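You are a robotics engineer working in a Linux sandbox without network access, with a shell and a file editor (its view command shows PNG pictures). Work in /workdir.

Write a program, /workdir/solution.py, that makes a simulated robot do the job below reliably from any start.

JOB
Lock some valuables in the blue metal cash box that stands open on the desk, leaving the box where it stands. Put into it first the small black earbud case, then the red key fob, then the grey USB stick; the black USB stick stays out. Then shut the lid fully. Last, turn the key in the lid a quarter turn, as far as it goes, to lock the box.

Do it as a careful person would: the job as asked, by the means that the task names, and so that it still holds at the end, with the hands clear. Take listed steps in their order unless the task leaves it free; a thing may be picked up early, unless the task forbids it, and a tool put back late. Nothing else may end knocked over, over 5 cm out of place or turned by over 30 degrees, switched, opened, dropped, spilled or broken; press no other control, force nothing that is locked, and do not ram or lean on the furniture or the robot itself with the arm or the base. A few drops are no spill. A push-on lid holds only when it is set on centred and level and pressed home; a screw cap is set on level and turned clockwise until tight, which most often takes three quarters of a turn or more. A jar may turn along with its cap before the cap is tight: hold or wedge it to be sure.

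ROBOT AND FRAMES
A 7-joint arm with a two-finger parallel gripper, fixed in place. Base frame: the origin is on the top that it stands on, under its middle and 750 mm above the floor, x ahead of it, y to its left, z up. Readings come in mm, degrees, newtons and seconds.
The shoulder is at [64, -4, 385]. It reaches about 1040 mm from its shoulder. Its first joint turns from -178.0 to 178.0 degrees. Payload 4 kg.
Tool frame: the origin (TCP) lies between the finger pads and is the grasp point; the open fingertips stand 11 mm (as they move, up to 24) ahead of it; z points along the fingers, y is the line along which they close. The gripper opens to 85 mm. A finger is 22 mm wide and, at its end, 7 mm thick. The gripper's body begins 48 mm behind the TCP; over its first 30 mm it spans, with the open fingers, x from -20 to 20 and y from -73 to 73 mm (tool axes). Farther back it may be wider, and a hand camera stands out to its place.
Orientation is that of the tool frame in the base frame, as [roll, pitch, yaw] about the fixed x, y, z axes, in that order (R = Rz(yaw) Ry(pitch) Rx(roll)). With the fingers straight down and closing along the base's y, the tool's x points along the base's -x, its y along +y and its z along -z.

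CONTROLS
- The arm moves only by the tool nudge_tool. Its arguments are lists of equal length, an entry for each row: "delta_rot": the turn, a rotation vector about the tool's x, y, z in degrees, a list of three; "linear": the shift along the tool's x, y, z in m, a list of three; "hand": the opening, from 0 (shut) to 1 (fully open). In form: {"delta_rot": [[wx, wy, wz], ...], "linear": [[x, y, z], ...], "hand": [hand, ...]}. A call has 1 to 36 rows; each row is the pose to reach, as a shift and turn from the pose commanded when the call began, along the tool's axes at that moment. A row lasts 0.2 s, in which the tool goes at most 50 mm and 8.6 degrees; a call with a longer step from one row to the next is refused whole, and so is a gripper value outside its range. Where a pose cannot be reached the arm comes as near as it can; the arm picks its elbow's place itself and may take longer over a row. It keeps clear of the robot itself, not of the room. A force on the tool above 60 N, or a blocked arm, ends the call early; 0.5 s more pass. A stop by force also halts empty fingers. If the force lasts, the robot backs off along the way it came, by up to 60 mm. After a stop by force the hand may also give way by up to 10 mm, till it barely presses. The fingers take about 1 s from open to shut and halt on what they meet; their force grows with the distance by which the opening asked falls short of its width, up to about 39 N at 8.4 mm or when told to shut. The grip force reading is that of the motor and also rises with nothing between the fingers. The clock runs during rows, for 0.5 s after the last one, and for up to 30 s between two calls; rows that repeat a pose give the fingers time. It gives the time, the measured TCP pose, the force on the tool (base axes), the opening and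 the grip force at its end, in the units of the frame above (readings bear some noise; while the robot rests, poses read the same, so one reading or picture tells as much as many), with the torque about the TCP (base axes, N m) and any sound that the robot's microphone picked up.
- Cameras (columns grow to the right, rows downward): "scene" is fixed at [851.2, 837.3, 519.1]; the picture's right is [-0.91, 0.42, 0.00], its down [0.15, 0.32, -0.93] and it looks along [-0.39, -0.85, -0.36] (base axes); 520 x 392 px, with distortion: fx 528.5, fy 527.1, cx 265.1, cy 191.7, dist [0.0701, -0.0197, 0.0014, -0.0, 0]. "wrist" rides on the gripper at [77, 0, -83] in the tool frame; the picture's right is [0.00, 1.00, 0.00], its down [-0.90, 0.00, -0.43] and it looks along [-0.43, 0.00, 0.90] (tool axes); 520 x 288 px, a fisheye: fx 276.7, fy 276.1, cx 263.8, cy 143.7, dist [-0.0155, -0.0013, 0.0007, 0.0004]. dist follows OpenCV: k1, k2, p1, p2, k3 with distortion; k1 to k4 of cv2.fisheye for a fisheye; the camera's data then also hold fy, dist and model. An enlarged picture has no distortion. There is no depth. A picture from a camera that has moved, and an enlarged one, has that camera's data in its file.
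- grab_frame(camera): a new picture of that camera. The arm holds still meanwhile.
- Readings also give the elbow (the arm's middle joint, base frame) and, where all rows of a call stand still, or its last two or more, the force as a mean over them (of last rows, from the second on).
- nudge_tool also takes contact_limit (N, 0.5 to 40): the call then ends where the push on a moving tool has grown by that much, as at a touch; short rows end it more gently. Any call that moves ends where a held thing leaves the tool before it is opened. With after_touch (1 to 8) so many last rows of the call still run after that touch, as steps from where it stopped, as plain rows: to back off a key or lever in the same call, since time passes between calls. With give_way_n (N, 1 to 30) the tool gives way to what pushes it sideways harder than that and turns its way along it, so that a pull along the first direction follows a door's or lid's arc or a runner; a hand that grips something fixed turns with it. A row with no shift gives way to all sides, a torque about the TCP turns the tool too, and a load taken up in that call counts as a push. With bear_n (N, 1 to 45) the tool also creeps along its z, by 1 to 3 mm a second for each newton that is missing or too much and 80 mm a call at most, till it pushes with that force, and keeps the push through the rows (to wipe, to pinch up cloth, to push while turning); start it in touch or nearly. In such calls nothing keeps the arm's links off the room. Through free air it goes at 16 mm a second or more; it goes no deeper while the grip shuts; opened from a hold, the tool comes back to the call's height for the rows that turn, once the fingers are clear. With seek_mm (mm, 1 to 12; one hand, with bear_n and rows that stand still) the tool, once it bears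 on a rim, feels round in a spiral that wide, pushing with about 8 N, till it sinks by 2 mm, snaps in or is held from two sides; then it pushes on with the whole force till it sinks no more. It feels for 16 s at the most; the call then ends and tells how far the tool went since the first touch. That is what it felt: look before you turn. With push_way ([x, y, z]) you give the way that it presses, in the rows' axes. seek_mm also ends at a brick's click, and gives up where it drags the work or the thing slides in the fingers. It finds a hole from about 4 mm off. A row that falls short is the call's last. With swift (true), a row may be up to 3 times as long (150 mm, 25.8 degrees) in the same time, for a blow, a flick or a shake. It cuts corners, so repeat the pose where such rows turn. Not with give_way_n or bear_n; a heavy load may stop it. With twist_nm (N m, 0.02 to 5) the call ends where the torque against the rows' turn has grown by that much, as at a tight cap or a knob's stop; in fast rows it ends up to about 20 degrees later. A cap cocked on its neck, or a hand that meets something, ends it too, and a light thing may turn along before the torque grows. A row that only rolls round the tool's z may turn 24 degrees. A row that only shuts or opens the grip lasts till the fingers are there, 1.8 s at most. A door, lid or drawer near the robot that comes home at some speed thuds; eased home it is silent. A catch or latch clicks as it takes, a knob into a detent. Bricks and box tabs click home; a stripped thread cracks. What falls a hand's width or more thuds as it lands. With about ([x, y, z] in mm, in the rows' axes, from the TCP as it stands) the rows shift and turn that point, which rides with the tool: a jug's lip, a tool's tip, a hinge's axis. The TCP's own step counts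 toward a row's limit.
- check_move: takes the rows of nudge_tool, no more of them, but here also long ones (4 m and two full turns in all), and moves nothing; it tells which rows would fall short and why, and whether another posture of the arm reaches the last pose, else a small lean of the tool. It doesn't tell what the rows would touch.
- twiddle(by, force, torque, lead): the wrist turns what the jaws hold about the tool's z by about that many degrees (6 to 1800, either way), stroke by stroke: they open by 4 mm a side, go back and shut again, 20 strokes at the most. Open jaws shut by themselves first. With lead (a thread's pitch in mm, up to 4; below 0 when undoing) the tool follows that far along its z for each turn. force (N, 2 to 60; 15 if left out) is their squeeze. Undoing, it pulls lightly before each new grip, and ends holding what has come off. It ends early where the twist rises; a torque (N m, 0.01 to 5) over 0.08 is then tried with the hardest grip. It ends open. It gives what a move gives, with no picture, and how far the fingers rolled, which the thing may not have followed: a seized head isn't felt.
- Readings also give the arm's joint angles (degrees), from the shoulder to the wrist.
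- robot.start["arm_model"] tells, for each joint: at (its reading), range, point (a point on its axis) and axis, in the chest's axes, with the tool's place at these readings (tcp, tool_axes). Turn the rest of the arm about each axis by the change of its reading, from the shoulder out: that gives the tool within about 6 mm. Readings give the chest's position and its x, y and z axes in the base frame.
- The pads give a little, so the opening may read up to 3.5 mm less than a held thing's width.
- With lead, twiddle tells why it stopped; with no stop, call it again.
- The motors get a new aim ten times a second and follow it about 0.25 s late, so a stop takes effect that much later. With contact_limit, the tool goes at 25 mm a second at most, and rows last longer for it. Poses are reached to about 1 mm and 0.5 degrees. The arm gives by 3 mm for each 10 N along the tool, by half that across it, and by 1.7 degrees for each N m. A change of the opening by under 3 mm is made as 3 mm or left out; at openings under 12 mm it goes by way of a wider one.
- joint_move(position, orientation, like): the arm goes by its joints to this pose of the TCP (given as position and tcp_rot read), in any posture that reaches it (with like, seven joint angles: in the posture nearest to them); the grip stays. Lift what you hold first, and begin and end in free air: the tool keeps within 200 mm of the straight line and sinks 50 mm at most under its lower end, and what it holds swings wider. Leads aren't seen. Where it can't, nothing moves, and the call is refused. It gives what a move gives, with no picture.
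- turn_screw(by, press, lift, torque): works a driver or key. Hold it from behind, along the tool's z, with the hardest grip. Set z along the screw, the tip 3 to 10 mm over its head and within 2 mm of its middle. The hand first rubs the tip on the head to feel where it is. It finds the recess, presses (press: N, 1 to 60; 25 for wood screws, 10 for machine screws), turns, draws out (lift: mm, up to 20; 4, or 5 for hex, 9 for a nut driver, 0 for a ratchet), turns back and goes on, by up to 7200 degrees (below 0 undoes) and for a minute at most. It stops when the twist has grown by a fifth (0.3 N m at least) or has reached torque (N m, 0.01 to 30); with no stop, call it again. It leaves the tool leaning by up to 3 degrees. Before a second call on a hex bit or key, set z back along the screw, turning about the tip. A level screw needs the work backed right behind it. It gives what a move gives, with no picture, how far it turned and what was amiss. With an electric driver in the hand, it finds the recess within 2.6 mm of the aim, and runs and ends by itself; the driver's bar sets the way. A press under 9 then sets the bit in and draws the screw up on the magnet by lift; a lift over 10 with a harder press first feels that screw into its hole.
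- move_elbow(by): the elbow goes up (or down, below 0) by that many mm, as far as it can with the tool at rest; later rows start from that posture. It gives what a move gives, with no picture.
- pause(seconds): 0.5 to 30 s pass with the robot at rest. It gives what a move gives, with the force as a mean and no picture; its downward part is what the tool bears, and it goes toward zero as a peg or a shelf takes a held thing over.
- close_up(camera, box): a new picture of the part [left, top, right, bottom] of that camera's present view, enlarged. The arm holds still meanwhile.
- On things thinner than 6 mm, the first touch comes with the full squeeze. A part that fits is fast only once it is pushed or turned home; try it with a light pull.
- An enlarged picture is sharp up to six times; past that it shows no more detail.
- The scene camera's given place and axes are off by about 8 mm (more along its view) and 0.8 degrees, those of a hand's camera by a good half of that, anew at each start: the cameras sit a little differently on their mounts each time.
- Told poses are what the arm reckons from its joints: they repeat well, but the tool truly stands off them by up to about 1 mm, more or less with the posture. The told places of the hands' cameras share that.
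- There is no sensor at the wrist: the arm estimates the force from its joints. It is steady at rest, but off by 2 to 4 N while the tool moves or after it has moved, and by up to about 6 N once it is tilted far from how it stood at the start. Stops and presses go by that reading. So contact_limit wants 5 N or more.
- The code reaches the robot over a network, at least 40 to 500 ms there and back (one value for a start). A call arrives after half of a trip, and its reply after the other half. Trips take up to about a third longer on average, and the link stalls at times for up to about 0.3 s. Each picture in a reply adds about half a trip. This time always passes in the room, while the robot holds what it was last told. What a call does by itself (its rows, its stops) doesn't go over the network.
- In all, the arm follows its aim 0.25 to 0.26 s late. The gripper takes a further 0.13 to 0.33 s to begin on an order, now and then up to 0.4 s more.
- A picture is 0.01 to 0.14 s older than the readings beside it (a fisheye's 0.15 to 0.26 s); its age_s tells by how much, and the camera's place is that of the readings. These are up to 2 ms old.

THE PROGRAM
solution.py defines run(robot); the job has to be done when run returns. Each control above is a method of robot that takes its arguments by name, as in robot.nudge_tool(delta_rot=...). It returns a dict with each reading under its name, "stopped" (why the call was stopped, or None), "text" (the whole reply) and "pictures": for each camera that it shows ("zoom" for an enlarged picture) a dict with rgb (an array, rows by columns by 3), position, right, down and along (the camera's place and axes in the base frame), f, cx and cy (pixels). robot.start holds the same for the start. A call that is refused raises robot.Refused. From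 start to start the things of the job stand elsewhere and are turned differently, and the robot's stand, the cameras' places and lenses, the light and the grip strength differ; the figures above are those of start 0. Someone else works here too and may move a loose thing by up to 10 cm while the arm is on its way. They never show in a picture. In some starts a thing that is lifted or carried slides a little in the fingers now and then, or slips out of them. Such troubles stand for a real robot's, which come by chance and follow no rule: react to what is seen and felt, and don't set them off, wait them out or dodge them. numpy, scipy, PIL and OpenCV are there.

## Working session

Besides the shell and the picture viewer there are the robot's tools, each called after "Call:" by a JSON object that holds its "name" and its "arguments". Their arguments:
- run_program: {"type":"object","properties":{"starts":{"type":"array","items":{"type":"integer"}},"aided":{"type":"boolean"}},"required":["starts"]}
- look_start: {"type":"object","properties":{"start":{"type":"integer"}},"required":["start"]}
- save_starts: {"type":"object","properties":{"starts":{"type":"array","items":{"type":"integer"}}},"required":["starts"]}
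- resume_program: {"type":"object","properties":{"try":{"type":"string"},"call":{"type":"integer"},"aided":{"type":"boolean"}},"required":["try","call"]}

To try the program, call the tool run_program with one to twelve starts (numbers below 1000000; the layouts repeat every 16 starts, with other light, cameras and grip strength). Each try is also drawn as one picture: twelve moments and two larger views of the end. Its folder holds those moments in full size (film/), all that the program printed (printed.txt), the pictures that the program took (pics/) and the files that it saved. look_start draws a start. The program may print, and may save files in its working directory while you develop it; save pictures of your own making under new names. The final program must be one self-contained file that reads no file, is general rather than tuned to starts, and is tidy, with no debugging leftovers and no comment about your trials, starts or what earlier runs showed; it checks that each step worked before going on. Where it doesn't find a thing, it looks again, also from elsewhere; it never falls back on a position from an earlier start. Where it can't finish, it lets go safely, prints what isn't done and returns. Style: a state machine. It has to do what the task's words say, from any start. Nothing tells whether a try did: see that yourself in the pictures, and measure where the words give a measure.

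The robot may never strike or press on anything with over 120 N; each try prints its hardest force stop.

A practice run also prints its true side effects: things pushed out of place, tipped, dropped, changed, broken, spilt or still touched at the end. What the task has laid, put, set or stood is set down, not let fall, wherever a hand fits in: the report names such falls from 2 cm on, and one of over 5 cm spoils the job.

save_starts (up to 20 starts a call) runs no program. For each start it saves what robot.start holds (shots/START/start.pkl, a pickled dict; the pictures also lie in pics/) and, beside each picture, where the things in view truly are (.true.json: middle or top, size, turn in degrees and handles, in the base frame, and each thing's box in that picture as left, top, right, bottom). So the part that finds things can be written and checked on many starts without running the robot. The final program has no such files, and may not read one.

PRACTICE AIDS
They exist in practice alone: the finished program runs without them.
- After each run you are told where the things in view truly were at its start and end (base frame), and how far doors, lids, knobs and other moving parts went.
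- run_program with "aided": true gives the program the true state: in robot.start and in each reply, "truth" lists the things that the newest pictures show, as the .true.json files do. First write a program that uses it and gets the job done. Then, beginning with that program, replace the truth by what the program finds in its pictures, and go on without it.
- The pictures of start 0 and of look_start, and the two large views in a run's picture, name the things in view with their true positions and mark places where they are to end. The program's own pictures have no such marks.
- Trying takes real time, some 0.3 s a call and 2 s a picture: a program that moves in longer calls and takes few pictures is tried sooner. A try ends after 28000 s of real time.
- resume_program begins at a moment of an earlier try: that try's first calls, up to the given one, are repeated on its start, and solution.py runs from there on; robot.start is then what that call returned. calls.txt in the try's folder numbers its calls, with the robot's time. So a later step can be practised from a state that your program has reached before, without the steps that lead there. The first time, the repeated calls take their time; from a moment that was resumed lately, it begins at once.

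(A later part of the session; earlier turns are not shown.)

```bash
cd /workdir; ls dev runs; python3 -c "
import pickle, json, numpy as np, cv2, os
S=[]
for s in range(16,76):
    if not os.path.exists(f'shots/{s}/start.pkl'): continue
    d=pickle.load(open(f'shots/{s}/start.pkl','rb'))
    th={}
    for c in ('scene','wrist'):
        for t in json.load(open(f'shots/{s}/pics/000_{c}.true.json'))['things']: th.setdefault(t['name'],t)
    p=d['pictures']['scene']
    if s%16 in(0,4,7,11) : print(s,s%16,d['position'],p['position'],p['f'],d['pictures']['wrist']['f'],[(th[n]['centre'][:2],th[n]['yaw']) for n in('cash box','earbud case','USB stick','monitor') if n in th])
    im=cv2.resize(p['rgb'],None,fx=.5,fy=.5,interpolation=cv2.INTER_AREA).copy(); cv2.putText(im,str(s),(3,14),0,.5,(255,255,0)); S.append(im)
S=S[:56]
cv2.imwrite('pics/m.png',np.vstack([np.hstack(S[i:i+7]) for i in range(0,56,7)])[:,:,::-1])
"
```

```text
dev:
base.py
geo.py
kin.py
mont.py
p0.npy
t1.py
t2.py
t3.py
t4.py

runs:
002_start0
003_start0
004_start0
005_start0
006_start0
007_start0
007_start3
007_start7
16 0 [491.3, 60.8, 365.6] [1040.5  599.9  505.8] 460.4 276.7 [([479.0, 89.0], 40.0), ([804.0, 26.0], -109.0), ([180.0, -222.0], 180.0), ([537.0, -135.0], 180.0)]
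20 4 [159.2, -431.2, 404.5] [634.3 552.3 595.2] 440.3 276.7 [([281.0, -88.0], 152.0), ([651.0, -342.0], -148.0), ([6.0, -249.0], 135.0), ([320.0, -440.0], 135.0)]
23 7 [498.6, 10.6, 363.0] [-34.3 779.6 612.9] 528.5 276.7 [([494.0, 123.0], 93.0), ([914.0, 40.0], 141.0), ([180.0, -222.0], 180.0), ([537.0, -135.0], 180.0)]
27 11 [439.2, -136.1, 412.7] [ 1171.3 -1167.8   544.9] 528.5 276.7 [([200.0, -303.0], 19.0), ([270.0, -829.0], 13.0), ([-122.0, -180.0], 90.0)]
32 0 [469.3, -156.3, 456.9] [1193.7  974.5  416.6] 528.5 276.7 [([479.0, 89.0], 40.0), ([804.0, 26.0], -109.0), ([180.0, -222.0], 180.0), ([537.0, -135.0], 180.0)]
36 4 [517.2, -124.4, 364.7] [795.  525.1 426.1] 449.8 276.7 [([281.0, -88.0], 152.0), ([651.0, -342.0], -148.0), ([6.0, -249.0], 135.0), ([320.0, -440.0], 135.0)]
39 7 [397.2, 170.8, 364.7] [191.8 932.1 451.4] 416.4 276.7 [([494.0, 123.0], 93.0), ([914.0, 40.0], 141.0), ([180.0, -222.0], 180.0), ([537.0, -135.0], 180.0)]
43 11 [256.9, -380.6, 451.2] [  775.9 -1056.4   507.7] 411.6 276.7 [([200.0, -303.0], 19.0), ([270.0, -829.0], 13.0), ([-122.0, -180.0], 90.0), ([-35.0, -537.0], 90.0)]
48 0 [435.1, 325.5, 395.9] [859.2 815.5 566.7] 528.5 276.7 [([479.0, 89.0], 40.0), ([804.0, 26.0], -109.0), ([180.0, -222.0], 180.0)]
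52 4 [480.9, -253.3, 376.9] [ 377.5 -502.2 1114.8] 508.2 276.7 [([281.0, -88.0], 152.0), ([651.0, -342.0], -148.0), ([6.0, -249.0], 135.0), ([320.0, -440.0], 135.0)]
55 7 [396.7, -232.7, 416.1] [ 79.6 903.3 414.4] 413.3 276.7 [([494.0, 123.0], 93.0), ([914.0, 40.0], 141.0), ([180.0, -222.0], 180.0), ([537.0, -135.0], 180.0)]
59 11 [174.0, -425.9, 395.4] [ 850.  -962.2  516.7] 410.0 276.7 [([200.0, -303.0], 19.0), ([270.0, -829.0], 13.0), ([-122.0, -180.0], 90.0), ([-35.0, -537.0], 90.0)]
64 0 [458.4, -37.9, 463.2] [ 490.4 1195.2  670.5] 528.5 276.7 [([479.0, 89.0], 40.0), ([804.0, 26.0], -109.0), ([180.0, -222.0], 180.0), ([537.0, -135.0], 180.0)]
68 4 [528.0, -127.6, 354.9] [738.5 546.1 486.8] 450.4 276.7 [([281.0, -88.0], 152.0), ([651.0, -342.0], -148.0), ([6.0, -249.0], 135.0), ([320.0, -440.0], 135.0)]
71 7 [454.9, -68.5, 462.8] [-91.6 782.3 532.2] 528.5 276.7 [([494.0, 123.0], 93.0), ([914.0, 40.0], 141.0), ([180.0, -222.0], 180.0), ([537.0, -135.0], 180.0)]
75 11 [417.6, -347.1, 392.9] [  732.4 -1514.3   631.1] 528.5 276.7 [([200.0, -303.0], 19.0), ([270.0, -829.0], 13.0), ([-122.0, -180.0], 90.0)]
```

View /workdir/pics/m.png

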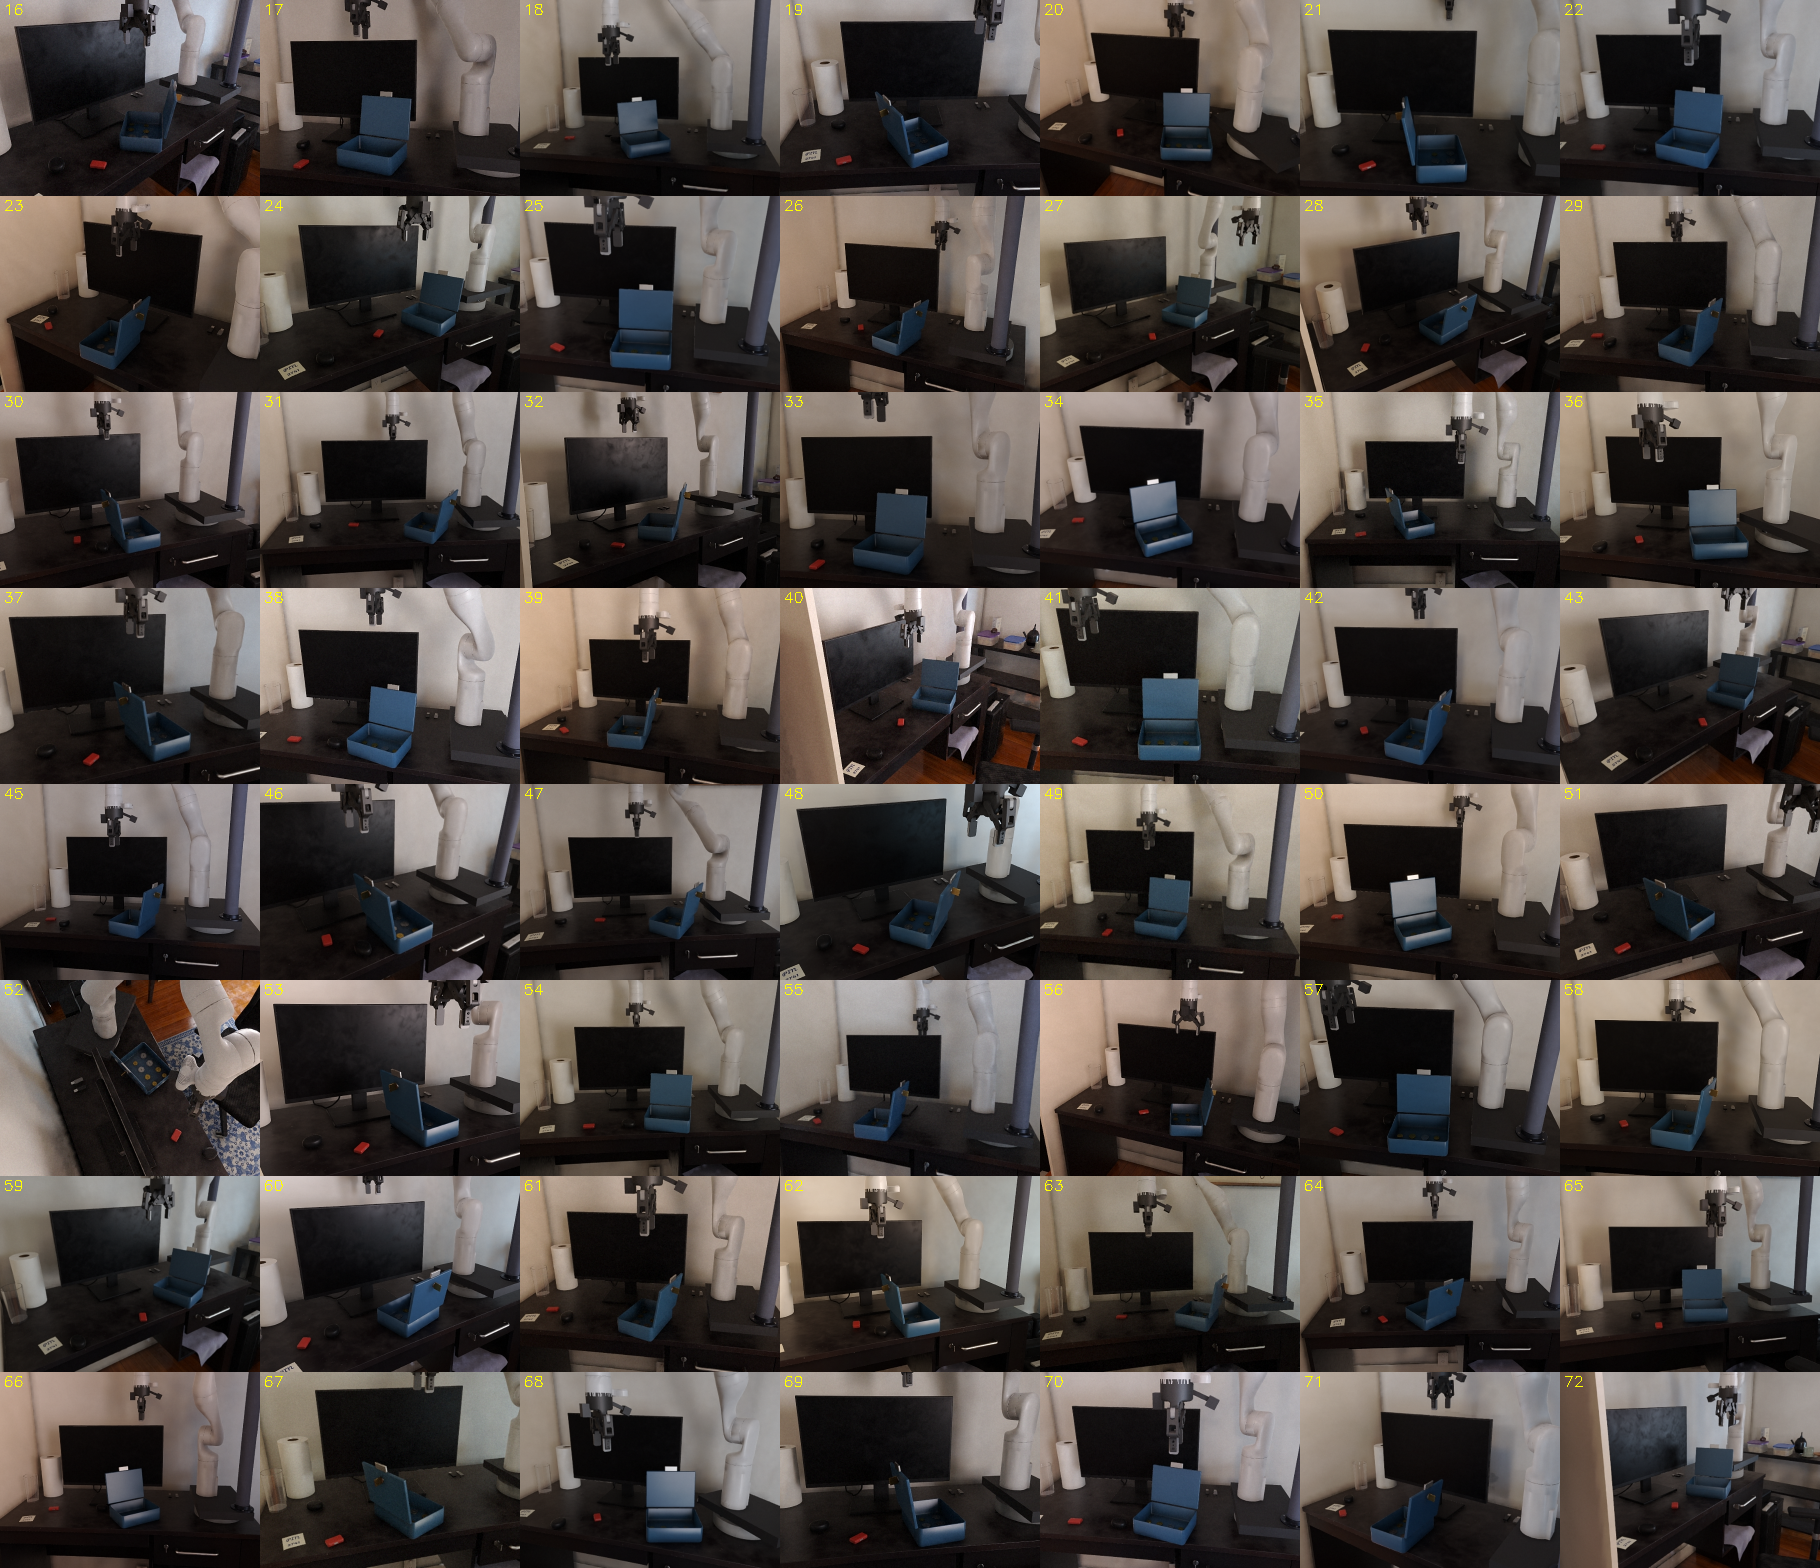

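```bash
cd /workdir; ls; ls dev runs; cat dev/base.py; cat dev/kin.py; cat dev/geo.py; cat dev/mont.py
```

```text
dev
pics
runs
shots
solution.py
start0
dev:
base.py
geo.py
kin.py
mont.py
p0.npy
t1.py
t2.py
t3.py
t4.py

runs:
002_start0
003_start0
004_start0
005_start0
006_start0
007_start0
007_start3
007_start7
import numpy as np, pickle
from scipy.spatial.transform import Rotation as Rot
np.set_printoptions(precision=1,suppress=True,linewidth=170)
def pose(r):
    return np.array(r['position'],float), Rot.from_euler('xyz', r['tcp_rot'], degrees=True).as_matrix()
def rz(a): return Rot.from_euler('z',a,degrees=True).as_matrix()
def rx(a): return Rot.from_euler('x',a,degrees=True).as_matrix()
def ry(a): return Rot.from_euler('y',a,degrees=True).as_matrix()
class A:
    def __init__(s, robot):
        s.r=robot; s.last=robot.start; s.hand=1.0; s.log=[]; s.T={}; s.upd(robot.start)
    def upd(s,r):
        for t in r.get('truth') or []: s.T[t['name']]=t
    def show(s,tag=''):
        r=s.last; s.upd(r)
        print(tag,r['time_s'],r['position'],r['tcp_rot'],'F',r['ft_force'],'T',r['wrist_torque'],'w',r['grip_width'],r['grip_force'],r['joint angles'],r['stopped'],{k:v for k,v in r.items() if 'sound' in k or 'heard' in k},'lid',s.T.get('cash box lid',{}).get('now'),'key',s.T.get('cash box key',{}).get('now'),s.T['cash box']['centre'],s.T['cash box']['yaw'],s.T['cash box']['tilt'])
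    def go(s,p,R,hand=None,step=45,rstep=8,hold=1,**kw):
        if hand is not None: s.hand=hand
        while True:
            p0,R0=pose(s.last)
            d=R0.T@(np.array(p)-p0); w=Rot.from_matrix(R0.T@R).as_rotvec(degrees=True)
            n=int(max(1,np.ceil(np.linalg.norm(d)/step),np.ceil(np.linalg.norm(w)/rstep)))
            m=min(n,36-hold)
            fr=[(i+1)/n for i in range(m)]
            fr+=[fr[-1]]*hold
            s.last=s.r.nudge_tool(delta_rot=[(w*f).tolist() for f in fr],linear=[(d*f/1000).tolist() for f in fr],hand=[s.hand]*len(fr),**kw)
            s.show('go')
            if m==n or s.last['stopped']: return s.last
    def jm(s,p,R,like=None):
        kw={} if like is None else dict(like=[float(x) for x in like])
        s.last=s.r.joint_move(position=[float(x) for x in p],orientation=Rot.from_matrix(R).as_euler('xyz',degrees=True).tolist(),**kw); s.show('jm'); return s.last
    def zoom(s,cam,pt,half):
        import cv2
        if cam=='scene': c=s.r.start['pictures']['scene']; pos=c['position']; M=np.array([c['right'],c['down'],c['along']])
        else:
            c=s.r.start['pictures']['wrist']; p0,R0=pose(s.r.start); p,R=pose(s.last)
            pos=p+R@R0.T@(c['position']-p0); M=np.array([c['right'],c['down'],c['along']])@R0@R.T
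        v=M@(np.array(pt)-pos)
        if cam=='scene': uv=v[:2]/v[2]
        else: r=np.hypot(*v[:2]); uv=v[:2]/r*np.arctan2(r,v[2])
        u,w=uv*c['f']+[c['cx'],c['cy']]; h=half/np.linalg.norm(v)*c['f']
        H,W=c['rgb'].shape[:2]
        box=[int(max(0,u-h)),int(max(0,w-h)),int(min(W,u+h)),int(min(H,w+h))]
        r=s.r.close_up(camera=cam,box=box); s.upd(r); print('zoom',cam,box,r['text'],[k for k in r]); return r
def down(yaw,tilt=0):
    return rz(yaw)@np.diag([-1.,1,-1])@ry(tilt)
import numpy as np, pickle
from scipy.spatial.transform import Rotation as Rot
def skew(a): return np.array([[0,-a[2],a[1]],[a[2],0,-a[0]],[-a[1],a[0],0]])
class Kin:
    def __init__(s,start):
        m=start['arm_model']; C=np.array(start['chest axes']).T; c=np.array(start['chest position'])
        s.q0=np.radians(m['at']); s.lim=np.radians(m['range'])
        s.pt=np.array(m['point'])@C.T+c; s.ax=np.array(m['axis'])@C.T; s.ax/=np.linalg.norm(s.ax,axis=1)[:,None]
        s.p0=C@np.array(m['tcp'])+c; s.R0=Rot.from_matrix(C@np.array(m['tool_axes']).T).as_matrix()
        s.K=[skew(a) for a in s.ax]; s.K2=[k@k for k in s.K]
    def fk(s,q):
        R=np.eye(3); t=np.zeros(3); P=[];A=[]
        for i in range(7):
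            P.append(R@s.pt[i]+t); A.append(R@s.ax[i])
            d=q[i]-s.q0[i]; Ri=np.eye(3)+np.sin(d)*s.K[i]+(1-np.cos(d))*s.K2[i]
            t=t+R@(s.pt[i]-Ri@s.pt[i]); R=R@Ri
        return R@s.p0+t,R@s.R0,np.array(P),np.array(A)
    def ik(s,q,p,R,n=20,W=None,qr=None,k=0):
        q=q.copy()
        for _ in range(n):
            pc,Rc,P,A=s.fk(q)
            e=np.r_[(p-pc)/1000,Rot.from_matrix(R@Rc.T).as_rotvec()]
            J=np.vstack([np.cross(A,pc-P).T/1000,A.T])
            Wm=np.eye(7) if W is None else np.diag(W)
            Jp=Wm@J.T@np.linalg.inv(J@Wm@J.T+1e-6*np.eye(6))
            dq=Jp@e
            if qr is not None: dq+=k*(np.eye(7)-Jp@J)@(qr-q)
            q=np.clip(q+dq,s.lim[:,0],s.lim[:,1])
            if np.abs(e).max()<1e-5: break
        return q
def down(yaw,tilt=0):
    return Rot.from_euler('z',yaw,degrees=True).as_matrix()@np.diag([-1.,1,-1])@Rot.from_euler('y',tilt,degrees=True).as_matrix()
if __name__=='__main__':
    np.set_printoptions(precision=1,suppress=True,linewidth=150)
    st=pickle.load(open('/workdir/shots/0/start.pkl','rb')); K=Kin(st)
    Q=np.array([st['joint angles'],[28.9,21.6,2.7,94.2,-1.2,64.3,154.1],[-14.9,41.7,-74.4,92.6,41.3,77.8,174.7],[-23.7,38.9,-60.5,93.2,35.3,69.3,135.7],[-19.1,30.2,-64.2,60.3,27.8,103.8,145.8],[-85.0,-7.2,-22.2,91.4,-2.8,95.1,152.7]])
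    for a,b in zip(Q[:-1],Q[1:]):
        q=np.radians(a); p0,R0,_,_=K.fk(q); p1,R1,P,_=K.fk(np.radians(b))
        w=Rot.from_matrix(R0.T@R1).as_rotvec()
        for f in np.linspace(0,1,40): q=K.ik(q,p0+(p1-p0)*f,R0@Rot.from_rotvec(w*f).as_matrix())
        print(p1,np.degrees(q),b)
    for s in range(16):
        K=Kin(pickle.load(open(f'/workdir/shots/{s}/start.pkl','rb')))
        p,R,P,A=K.fk(np.zeros(7)); print(p,P[:,2],P[:,1],P[:,0])
    print(A,R)
import json, numpy as np, cv2
np.set_printoptions(precision=1,suppress=True,linewidth=170)
class C:
    def __init__(s,f):
        d=json.load(open(f+'.json')); s.d=d; s.bgr=cv2.imread(f+'.png'); s.p=np.array(d['position']); s.M=np.array([d['right'],d['down'],d['along']]); s.f=d['f']; s.c=np.array([d['cx'],d['cy']])
    def ray(s,u,v):
        x=np.array([(u-s.c[0])/s.f,(v-s.c[1])/s.f])
        if s.d.get('model')=='radial':
            k=s.d['dist']; x0=x.copy()
            for _ in range(8): r2=x@x; x=x0/(1+k[0]*r2+k[1]*r2*r2)
        r=np.r_[x,1]@s.M; return r/np.linalg.norm(r)
    def plane(s,u,v,z):
        r=s.ray(u,v); return s.p+r*(z-s.p[2])/r[2]
    def proj(s,P):
        v=(np.asarray(P,float)-s.p)@s.M.T; return v[...,:2]/v[...,2:]*s.f+s.c
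def tri(*obs):
    A=np.zeros((3,3));b=np.zeros(3)
    for c,u,v in obs:
        r=c.ray(u,v); Q=np.eye(3)-np.outer(r,r); A+=Q; b+=Q@c.p
    X=np.linalg.solve(A,b); return X,[round(float(np.linalg.norm(np.cross(X-c.p,c.ray(u,v)))),1) for c,u,v in obs]
import sys, cv2, numpy as np
def mont(files,out,cols=3,gain=1.0,scale=1.0,gamma=1.0):
    ims=[cv2.imread(f) if isinstance(f,str) else f for f in files]
    if scale!=1: ims=[cv2.resize(i,None,fx=scale,fy=scale,interpolation=cv2.INTER_AREA if scale<1 else cv2.INTER_CUBIC) for i in ims]
    w=max(i.shape[1] for i in ims)
    rows=[]
    for k in range(0,len(ims),cols):
        r=ims[k:k+cols]; h=max(i.shape[0] for i in r)
        row=np.zeros((h,w*cols,3),np.uint8)
        for j,i in enumerate(r):
            i=(np.clip((i/255.*gain),0,1)**gamma*255).astype(np.uint8)
            row[:i.shape[0],j*w:j*w+i.shape[1]]=i
            f=files[k+j]
            if isinstance(f,str): cv2.putText(row,f.split('/')[-1][:-4],(j*w+3,12),0,0.45,(0,255,255),1)
        rows.append(row)
    cv2.imwrite(out,np.vstack(rows))
if __name__=='__main__':
    import argparse
    p=argparse.ArgumentParser(); p.add_argument('files',nargs='+'); p.add_argument('-o',default='/workdir/pics/m.png'); p.add_argument('-c',type=int,default=3); p.add_argument('-g',type=float,default=1.0); p.add_argument('-s',type=float,default=1.0)
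    a=p.parse_args(); mont(a.files,a.o,a.c,gamma=a.g,scale=a.s)
```

```bash
cd /workdir; cat solution.py; cat dev/t2.py; cat dev/t3.py; cat shots/0/pics/000_scene.true.json; cat shots/0/pics/000_wrist.json; cat shots/0/pics/000_scene.json
```

```text
import numpy as np, pickle
from scipy.spatial.transform import Rotation as Rot
np.set_printoptions(precision=1,suppress=True,linewidth=170)
def pose(r):
    return np.array(r['position'],float), Rot.from_euler('xyz', r['tcp_rot'], degrees=True).as_matrix()
def rz(a): return Rot.from_euler('z',a,degrees=True).as_matrix()
def rx(a): return Rot.from_euler('x',a,degrees=True).as_matrix()
def ry(a): return Rot.from_euler('y',a,degrees=True).as_matrix()
class A:
    def __init__(s, robot):
        s.r=robot; s.last=robot.start; s.hand=1.0; s.log=[]; s.T={}; s.upd(robot.start)
    def upd(s,r):
        for t in r.get('truth') or []: s.T[t['name']]=t
    def show(s,tag=''):
        r=s.last; s.upd(r)
        print(tag,r['time_s'],r['position'],r['tcp_rot'],'F',r['ft_force'],'T',r['wrist_torque'],'w',r['grip_width'],r['grip_force'],r['joint angles'],r['stopped'],{k:v for k,v in r.items() if 'sound' in k or 'heard' in k},'lid',s.T.get('cash box lid',{}).get('now'),'key',s.T.get('cash box key',{}).get('now'),s.T['cash box']['centre'],s.T['cash box']['yaw'],s.T['cash box']['tilt'])
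    def go(s,p,R,hand=None,step=45,rstep=8,hold=1,**kw):
        if hand is not None: s.hand=hand
        while True:
            p0,R0=pose(s.last)
            d=R0.T@(np.array(p)-p0); w=Rot.from_matrix(R0.T@R).as_rotvec(degrees=True)
            n=int(max(1,np.ceil(np.linalg.norm(d)/step),np.ceil(np.linalg.norm(w)/rstep)))
            m=min(n,36-hold)
            fr=[(i+1)/n for i in range(m)]
            fr+=[fr[-1]]*hold
            s.last=s.r.nudge_tool(delta_rot=[(w*f).tolist() for f in fr],linear=[(d*f/1000).tolist() for f in fr],hand=[s.hand]*len(fr),**kw)
            s.show('go')
            if m==n or s.last['stopped']: return s.last
    def jm(s,p,R,like=None):
        kw={} if like is None else dict(like=[float(x) for x in like])
        s.last=s.r.joint_move(position=[float(x) for x in p],orientation=Rot.from_matrix(R).as_euler('xyz',degrees=True).tolist(),**kw); s.show('jm'); return s.last
    def zoom(s,cam,pt,half):
        import cv2
        if cam=='scene': c=s.r.start['pictures']['scene']; pos=c['position']; M=np.array([c['right'],c['down'],c['along']])
        else:
            c=s.r.start['pictures']['wrist']; p0,R0=pose(s.r.start); p,R=pose(s.last)
            pos=p+R@R0.T@(c['position']-p0); M=np.array([c['right'],c['down'],c['along']])@R0@R.T
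        v=M@(np.array(pt)-pos)
        if cam=='scene': uv=v[:2]/v[2]
        else: r=np.hypot(*v[:2]); uv=v[:2]/r*np.arctan2(r,v[2])
        u,w=uv*c['f']+[c['cx'],c['cy']]; h=half/np.linalg.norm(v)*c['f']
        H,W=c['rgb'].shape[:2]
        box=[int(max(0,u-h)),int(max(0,w-h)),int(min(W,u+h)),int(min(H,w+h))]
        r=s.r.close_up(camera=cam,box=box); s.upd(r); print('zoom',cam,box,r['text'],[k for k in r]); return r
def down(yaw,tilt=0):
    return rz(yaw)@np.diag([-1.,1,-1])@ry(tilt)
def tip(w): return 24-57*(1-np.sqrt(1-((w/2-6)/57)**2))
def run(robot):
    a=A(robot)
    b=a.T['cash box']; c=np.array([*b['centre'][:2],0.]); yaw=b['yaw']; Rb=rz(yaw)
    B=lambda x,y,z: c+Rb@np.array([x,y,z],float)
    L=lambda th,x,u,n: B(x,77-u*np.cos(np.radians(th))+n*np.sin(np.radians(th)),61+u*np.sin(np.radians(th))+n*np.cos(np.radians(th)))
    aim=[None,None]
    def rows(poses,hand,tag,**kw):
        p0,R0=aim
        a.last=robot.nudge_tool(delta_rot=[Rot.from_matrix(R0.T@R).as_rotvec(degrees=True).tolist() for p,R in poses],linear=[(R0.T@(p-p0)/1000).tolist() for p,R in poses],hand=[hand/85]*len(poses),**kw)
        aim[:]=pose(a.last) if a.last['stopped'] else poses[-1]
        a.show(tag+' %s'%aim[0])
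    def line(p,R,hand,tag,n,**kw):
        p0,R0=aim; w=Rot.from_matrix(R0.T@R).as_rotvec()
        rows([(p0+(p-p0)*f,R0@Rot.from_rotvec(w*f).as_matrix()) for f in list(np.arange(1,n+1)/n)+[1]],hand,tag,**kw)
    p=np.array(robot.start['position']); a.go([p[0],p[1],500],down(0))
    az=np.degrees(np.arctan2(c[1],c[0]-60))
    ty=min((yaw+90,yaw-90),key=lambda t:abs((t-az+180+180)%360-180))
    R=down(ty); j7=(ty-az+360)%360-180
    a.jm(c+[0,0,480],R,[az,10,0,80,0,90,j7])
    G=lambda th:L(th,0,167.5,5.5)+[0,0,tip(50)-7]
    a.go(G(100)+[0,0,60],R,hand=64/85)
    aim[:]=pose(a.last)
    line(G(100),R,64,'down',8)
    a.zoom('scene',G(100),60)
    line(G(100),R,48,'grip',4)
    for t0,t1 in((100,90),(90,75),(75,60),(60,45),(45,30),(30,15),(15,5),(5,0.5)):
        rows([(G(t),R) for t in np.linspace(t0,t1,9)[1:]],48,'arc%d'%t1)
        if t1 in(45,0.5): a.zoom('scene',G(t1),60)
    line(G(.5),R,64,'open',4)
    line(G(0)+[0,0,70],R,64,'up',5)
    K=B(0,-45,61+16+tip(3))
    ty=min((yaw+90,yaw-90),key=lambda t:abs((t+45-az+180+180)%360-180))
    line(K+[0,0,50],R,25,'overkey',5)
    a.jm(K+[0,0,50],down(ty),[az,40,0,100,0,40,(ty-az+360)%360-180]); aim[:]=pose(a.last); R=down(ty)
    line(K,R,25,'key',8)
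    line(K,R,0,'grip',4)
    a.zoom('scene',K,60)
    for ang in (20,45,70,85,89,91,93,95,97): line(K,rz(ang)@R,0,'turn%d'%ang,6)
    line(K,rz(ang)@R,25,'open',4)
    line(K+[0,0,100],rz(ang)@R,25,'up',4)
from geo import *
from scipy.spatial.transform import Rotation as Rot
from scipy.optimize import least_squares
from scipy.ndimage import map_coordinates, gaussian_filter1d
import itertools
def rounded(lo,hi,r,rz=None,n=5):
    lo=np.array(lo,float);hi=np.array(hi,float); rz=r if rz is None else rz
    pts=[]
    for sx,sy,sz in itertools.product((0,1),repeat=3):
        s=np.array([sx,sy,sz])*2-1; c=np.where(s>0,hi,lo)
        for e in np.linspace(0,np.pi/2,4):
            for a in np.linspace(0,np.pi/2,n):
                rr=r-rz+rz*np.cos(e)
                pts.append(c-s*np.array([r,r,rz])+s*np.array([rr*np.cos(a),rr*np.sin(a),rz*np.sin(e)]))
    return np.array(pts)
def bodies(p,th):
    x,y,yaw,bx,by,bh,br,lx,lu0,lu1,ln0,ln1=p[:12]
    base=np.vstack([q for q in [rounded([-bx,-by,0],[bx,by,bh],br,1.0)]])
    lid=rounded([-lx,lu0,ln0],[lx,lu1,ln1],3,3)
    t=np.radians(th); L=np.array([[1,0,0],[0,-np.cos(t),np.sin(t)],[0,np.sin(t),np.cos(t)]])
    lid=lid@L+[0,77,61]
    R=Rot.from_euler('z',yaw,degrees=True).as_matrix()
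    return [b@R.T+[x,y,0] for b in (base,lid)]
def proj(c,P,e):
    v=((P-c.p)@c.M.T-e[:3])@Rot.from_rotvec(np.radians(e[3:])).as_matrix(); return v[...,:2]/v[...,2:]*c.f+c.c
V=[(C(f'/workdir/runs/003_start0/pics/{n}_zoom'),100) for n in ('003','005','008','009','012')]+[(C(f'/workdir/runs/005_start0/pics/{n}_zoom'),100) for n in ('005','008')]+[(C('/workdir/runs/002_start0/pics/013_zoom'),100)]+[(C('/workdir/runs/004_start0/pics/053_zoom'),0)]
VS=[(C('/workdir/runs/004_start0/pics/054_zoom'),0),(C('/workdir/runs/002_start0/pics/002_zoom'),100),(C('/workdir/runs/002_start0/pics/001_zoom'),100)]
p=np.array([479,89,40,100,75,60,10,101,2,153,0,8]+[0]*12,float); p0=p.copy()
sig=np.array([5,5,3,5,5,5,5,5,5,5,5,5,4,4,4,.5,.5,.5,8,8,8,.8,.8,.8])
allv=[(c,t,12) for c,t in V]+[(c,t,18) for c,t in VS]
for it,rad in enumerate([50,25,12,6,4,4]):
    obs=[]
    for c,th,k in allv:
        B=bodies(p,th); uv=[proj(c,b,p[k:k+6]) for b in B]
        hs=[cv2.convexHull(u.astype(np.float32),returnPoints=False)[:,0] for u in uv]
        im=c.bgr.astype(float); F=im[...,0]-im[...,2]
        for bi in range(2):
            h=hs[bi]; u=uv[bi]; other=uv[1-bi][hs[1-bi]].astype(np.float32)
            for i,j in zip(h,np.roll(h,-1)):
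                d=u[j]-u[i]; l=np.linalg.norm(d)
                if l<6: continue
                n=np.array([d[1],-d[0]])/l
                if n@(u[i]-u.mean(0))<0:n=-n
                m=max(1,int(l/12))
                for f in (np.arange(m)+.5)/m:
                    q=proj(c,B[bi][i]*(1-f)+B[bi][j]*f,p[k:k+6])
                    if cv2.pointPolygonTest(other,tuple(q.tolist()),True)>-4 or q.min()<5 or q[0]>514 or q[1]>F.shape[0]-6: continue
                    s=np.arange(-rad-3,rad+3.1,.5)
                    pr=np.mean([map_coordinates(F,(q+s[:,None]*n+o*d/l).T[::-1],order=1,mode='nearest') for o in(-3,-1.5,0,1.5,3)],0)
                    g=-gaussian_filter1d(pr,2.5,order=1)[6:-6]; a=g.argmax()
                    if g[a]<1.5 or a in(0,len(g)-1): continue
                    off=s[6+a]+.25*(g[a-1]-g[a+1])/(g[a-1]-2*g[a]+g[a+1])
                    obs.append((allv.index((c,th,k)),bi,i,j,f,*n,*(q+off*n)))
    O=np.array(obs)
    def res(p):
        out=np.zeros(len(O)); BB={t:np.array(bodies(p,t)) for t in (0,100)}
        for vi,(c,th,k) in enumerate(allv):
            m=O[:,0]==vi; o=O[m]; B=BB[th]; b=o[:,1].astype(int)
            P=B[b,o[:,2].astype(int)]*(1-o[:,4:5])+B[b,o[:,3].astype(int)]*o[:,4:5]
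            out[m]=((proj(c,P,p[k:k+6])-o[:,7:9])*o[:,5:7]).sum(1)*np.linalg.norm(P-c.p,axis=1)/c.f
        return np.r_[out,(p-p0)/sig*.5]
    r=least_squares(res,p,loss='cauchy',f_scale=max(.5,rad/10)); p=r.x
    print(len(O),np.median(np.abs(r.fun)).round(2),p.round(2).tolist())
ims=[]
for vi,(c,th,k) in enumerate(allv):
    im=c.bgr.copy()
    for b in bodies(p,th): cv2.polylines(im,[(cv2.convexHull(proj(c,b,p[k:k+6]).astype(np.float32))*16).astype(np.int32)],True,(0,255,255),1,cv2.LINE_AA,4)
    for o in O[O[:,0]==vi]: cv2.circle(im,(int(round(o[7])),int(round(o[8]))),1,(0,0,255),-1)
    ims.append(im)
from mont import mont; mont(ims,'/workdir/pics/m.png',4,scale=.9)
np.save('/workdir/dev/p0.npy',p)
from geo import *
from scipy.spatial.transform import Rotation as Rot
from scipy.optimize import least_squares
from scipy.ndimage import map_coordinates, gaussian_filter1d
import itertools
def rounded(lo,hi,r,rz=None,n=5):
    lo=np.array(lo,float);hi=np.array(hi,float); rz=r if rz is None else rz
    pts=[]
    for sx,sy,sz in itertools.product((0,1),repeat=3):
        s=np.array([sx,sy,sz])*2-1; c=np.where(s>0,hi,lo)
        for e in np.linspace(0,np.pi/2,4):
            for a in np.linspace(0,np.pi/2,n):
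                rr=r-rz+rz*np.cos(e)
                pts.append(c-s*np.array([r,r,rz])+s*np.array([rr*np.cos(a),rr*np.sin(a),rz*np.sin(e)]))
    return np.array(pts)
def bodies(p,th):
    x,y,yaw,bx,by,bh,br,lx,lu0,lu1,ln0,ln1=p[:12]
    base=np.vstack([q for q in [rounded([-bx,-by,0],[bx,by,bh],br,1.0)]])
    lid=rounded([-lx,lu0,ln0],[lx,lu1,ln1],3,3)
    t=np.radians(th); L=np.array([[1,0,0],[0,-np.cos(t),np.sin(t)],[0,np.sin(t),np.cos(t)]])
    lid=lid@L+[0,77,61]
    R=Rot.from_euler('z',yaw,degrees=True).as_matrix()
    return [b@R.T+[x,y,0] for b in (base,lid)]
def proj(c,P,e):
    v=((P-c.p)@c.M.T-e[:3])@Rot.from_rotvec(np.radians(e[3:])).as_matrix(); return v[...,:2]/v[...,2:]*c.f+c.c
V=[(C(f'/workdir/runs/003_start0/pics/{n}_zoom'),100) for n in ('003','005','008','009','012')]+[(C(f'/workdir/runs/005_start0/pics/{n}_zoom'),100) for n in ('005','008')]+[(C('/workdir/runs/002_start0/pics/013_zoom'),100)]+[(C('/workdir/runs/004_start0/pics/053_zoom'),0)]
VS=[(C('/workdir/runs/004_start0/pics/054_zoom'),0),(C('/workdir/runs/002_start0/pics/002_zoom'),100),(C('/workdir/runs/002_start0/pics/001_zoom'),100)]
p=np.array([479,89,40,100,75,60,10,101,2,153,0,8]+[0]*12,float); p0=p.copy()
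sig=np.array([5,5,3,.005,.005,.005,5,5,5,5,5,5,4,4,4,.5,.5,.5,8,8,8,.8,.8,.8])
allv=[(c,t,12) for c,t in V]+[(c,t,18) for c,t in VS]
for it,rad in enumerate([50,25,12,6,4,4]):
    obs=[]
    for c,th,k in allv:
        B=bodies(p,th); uv=[proj(c,b,p[k:k+6]) for b in B]
        hs=[cv2.convexHull(u.astype(np.float32),returnPoints=False)[:,0] for u in uv]
        im=c.bgr.astype(float); F=im[...,0]-im[...,2]
        for bi in range(2):
            h=hs[bi]; u=uv[bi]; other=uv[1-bi][hs[1-bi]].astype(np.float32)
            for i,j in zip(h,np.roll(h,-1)):
                d=u[j]-u[i]; l=np.linalg.norm(d)
                if l<6: continue
                n=np.array([d[1],-d[0]])/l
                if n@(u[i]-u.mean(0))<0:n=-n
                m=max(1,int(l/12))
                for f in (np.arange(m)+.5)/m:
                    q=proj(c,B[bi][i]*(1-f)+B[bi][j]*f,p[k:k+6])
                    if cv2.pointPolygonTest(other,tuple(q.tolist()),True)>-4 or q.min()<5 or q[0]>514 or q[1]>F.shape[0]-6: continue
                    s=np.arange(-rad-3,rad+3.1,.5)
                    pr=np.mean([map_coordinates(F,(q+s[:,None]*n+o*d/l).T[::-1],order=1,mode='nearest') for o in(-3,-1.5,0,1.5,3)],0)
                    g=-gaussian_filter1d(pr,2.5,order=1)[6:-6]; a=g.argmax()
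                    if g[a]<1.5 or a in(0,len(g)-1): continue
                    off=s[6+a]+.25*(g[a-1]-g[a+1])/(g[a-1]-2*g[a]+g[a+1])
                    obs.append((allv.index((c,th,k)),bi,i,j,f,*n,*(q+off*n)))
    O=np.array(obs)
    def res(p):
        out=np.zeros(len(O)); BB={t:np.array(bodies(p,t)) for t in (0,100)}
        for vi,(c,th,k) in enumerate(allv):
            m=O[:,0]==vi; o=O[m]; B=BB[th]; b=o[:,1].astype(int)
            P=B[b,o[:,2].astype(int)]*(1-o[:,4:5])+B[b,o[:,3].astype(int)]*o[:,4:5]
            out[m]=((proj(c,P,p[k:k+6])-o[:,7:9])*o[:,5:7]).sum(1)*np.linalg.norm(P-c.p,axis=1)/c.f
        return np.r_[out,(p-p0)/sig*.5]
    r=least_squares(res,p,loss='cauchy',f_scale=max(.5,rad/10)); p=r.x
    print(len(O),np.median(np.abs(r.fun)).round(2),p.round(2).tolist())
ims=[]
for vi,(c,th,k) in enumerate(allv):
    im=c.bgr.copy()
    for b in bodies(p,th): cv2.polylines(im,[(cv2.convexHull(proj(c,b,p[k:k+6]).astype(np.float32))*16).astype(np.int32)],True,(0,255,255),1,cv2.LINE_AA,4)
    for o in O[O[:,0]==vi]: cv2.circle(im,(int(round(o[7])),int(round(o[8]))),1,(0,0,255),-1)
    ims.append(im)
from mont import mont; mont(ims,'/workdir/pics/m.png',4,scale=.9)
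np.save('/workdir/dev/p0.npy',p)
def cal(c,e):
    import copy; d=copy.copy(c); d.p=c.p+e[:3]@c.M; d.M=Rot.from_rotvec(np.radians(e[3:])).as_matrix().T@c.M; return d
cs=[cal(c,p[k:k+6]) for c,t,k in allv]
def o(i,x,y): return cs[i],(x-468*(i%4))/.9,(y-468*(i//4))/.9
Rb=Rot.from_euler('z',p[2],degrees=True).as_matrix()
def lidf(P,th):
    t=np.radians(th); L=np.array([[1,0,0],[0,-np.cos(t),np.sin(t)],[0,np.sin(t),np.cos(t)]]); return L@(Rb.T@(P-[p[0],p[1],0])-[0,77,61])
def onplane(ob,th,ax,val):
    c,u,v=ob; a=lidf(c.p,th); b=lidf(c.p+c.ray(u,v),th)-a; return a+b*(val-a[ax])/b[ax]
print('tab closed',[onplane(o(8,x,y),0,2,7) for x,y in((298,1161),(344,1162),(334,1267),(292,1267))])
print('key closed',[onplane(o(8,x,y),0,0,0) for x,y in((192,1250),(254,1250),(196,1220),(250,1220))])
print('key scene',[onplane(o(11,x,y),100,0,0) for x,y in((1716,1152),(1795,1174),(1777,1247),(1701,1218))])
print('tab end scene',[onplane(o(11,x,y),100,0,25) for x,y in((1687,1053),(1704,1058),(1694,1116),(1677,1111))])
print('tab 005',[onplane(o(1,x,y),100,1,172) for x,y in((595,288),(795,288),(595,310),(795,310))])
print('tab 012',[onplane(o(4,x,y),100,2,2) for x,y in((192,891),(266,891),(192,921),(267,921))])
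print('tab 003',[onplane(o(0,x,y),100,1,172) for x,y in((168,47),(286,47),(168,63),(286,63))])
print('key 005',[onplane(o(1,x,y),100,1,134) for x,y in((690,142),(701,142),(690,224),(701,224))])
{"time_s": 0.0, "things": [{"name": "earbud case", "centre": [804.0, 26.0, 13.0], "size": [62.0, 48.0, 25.0], "yaw": -109.0, "tilt": 0, "foot_top_z": [0.0, 25.0], "box": [76, 288, 107, 318]}, {"name": "cash box", "centre": [479.0, 89.0, 30.0], "size": [200.0, 150.0, 60.0], "yaw": 40.0, "tilt": 0, "foot_top_z": [0.0, 60.0], "box": [221, 228, 339, 323]}, {"name": "key fob", "centre": [705.0, 110.0, 6.0], "size": [50.0, 28.0, 12.0], "yaw": -55.0, "tilt": 0, "foot_top_z": [0.0, 12.0], "box": [146, 309, 179, 330]}, {"name": "USB stick", "centre": [180.0, -222.0, 4.0], "size": [18.0, 8.0, 56.0], "yaw": 180.0, "tilt": 90, "foot_top_z": [0.0, 8.0], "box": [327, 194, 336, 201]}, {"name": "cash box lid", "centre": [418.0, 162.0, 138.0], "handles": [[409.0, 174.0, 222.0]], "moves": "turns", "axis": [-0.77, -0.64, 0.0], "pivot": [430.0, 148.0, 61.0], "now": 100.0, "shut_open": [0.0, 100.0], "box": [303, 170, 366, 294]}, {"name": "cash box key", "centre": [403.0, 180.0, 178.0], "handles": [[399.0, 186.0, 176.0]], "moves": "turns", "axis": [0.63, -0.76, 0.17], "pivot": [411.0, 171.0, 180.0], "now": 90.0, "shut_open": [0.0, 90.0], "box": [343, 200, 363, 218]}]}{"position": [303.6, 320.5, 534.8], "right": [-0.0004, 1.0, 0.0007], "down": [0.9025, 0.0001, 0.4307], "along": [0.4307, 0.0009, -0.9025], "f": 276.7, "cx": 263.8, "cy": 143.7, "fy": 276.1, "dist": [-0.0155, -0.0013, 0.0007, 0.0004], "model": "fisheye", "age_s": 0.218}{"position": [851.2, 837.3, 519.1], "right": [-0.9069, 0.4214, 0.0], "down": [0.1505, 0.324, -0.934], "along": [-0.3936, -0.847, -0.3573], "f": 528.5, "cx": 265.1, "cy": 191.7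, "fy": 527.1, "dist": [0.0701, -0.0197, 0.0014, -0.0, 0], "model": "radial", "age_s": 0.041}
```

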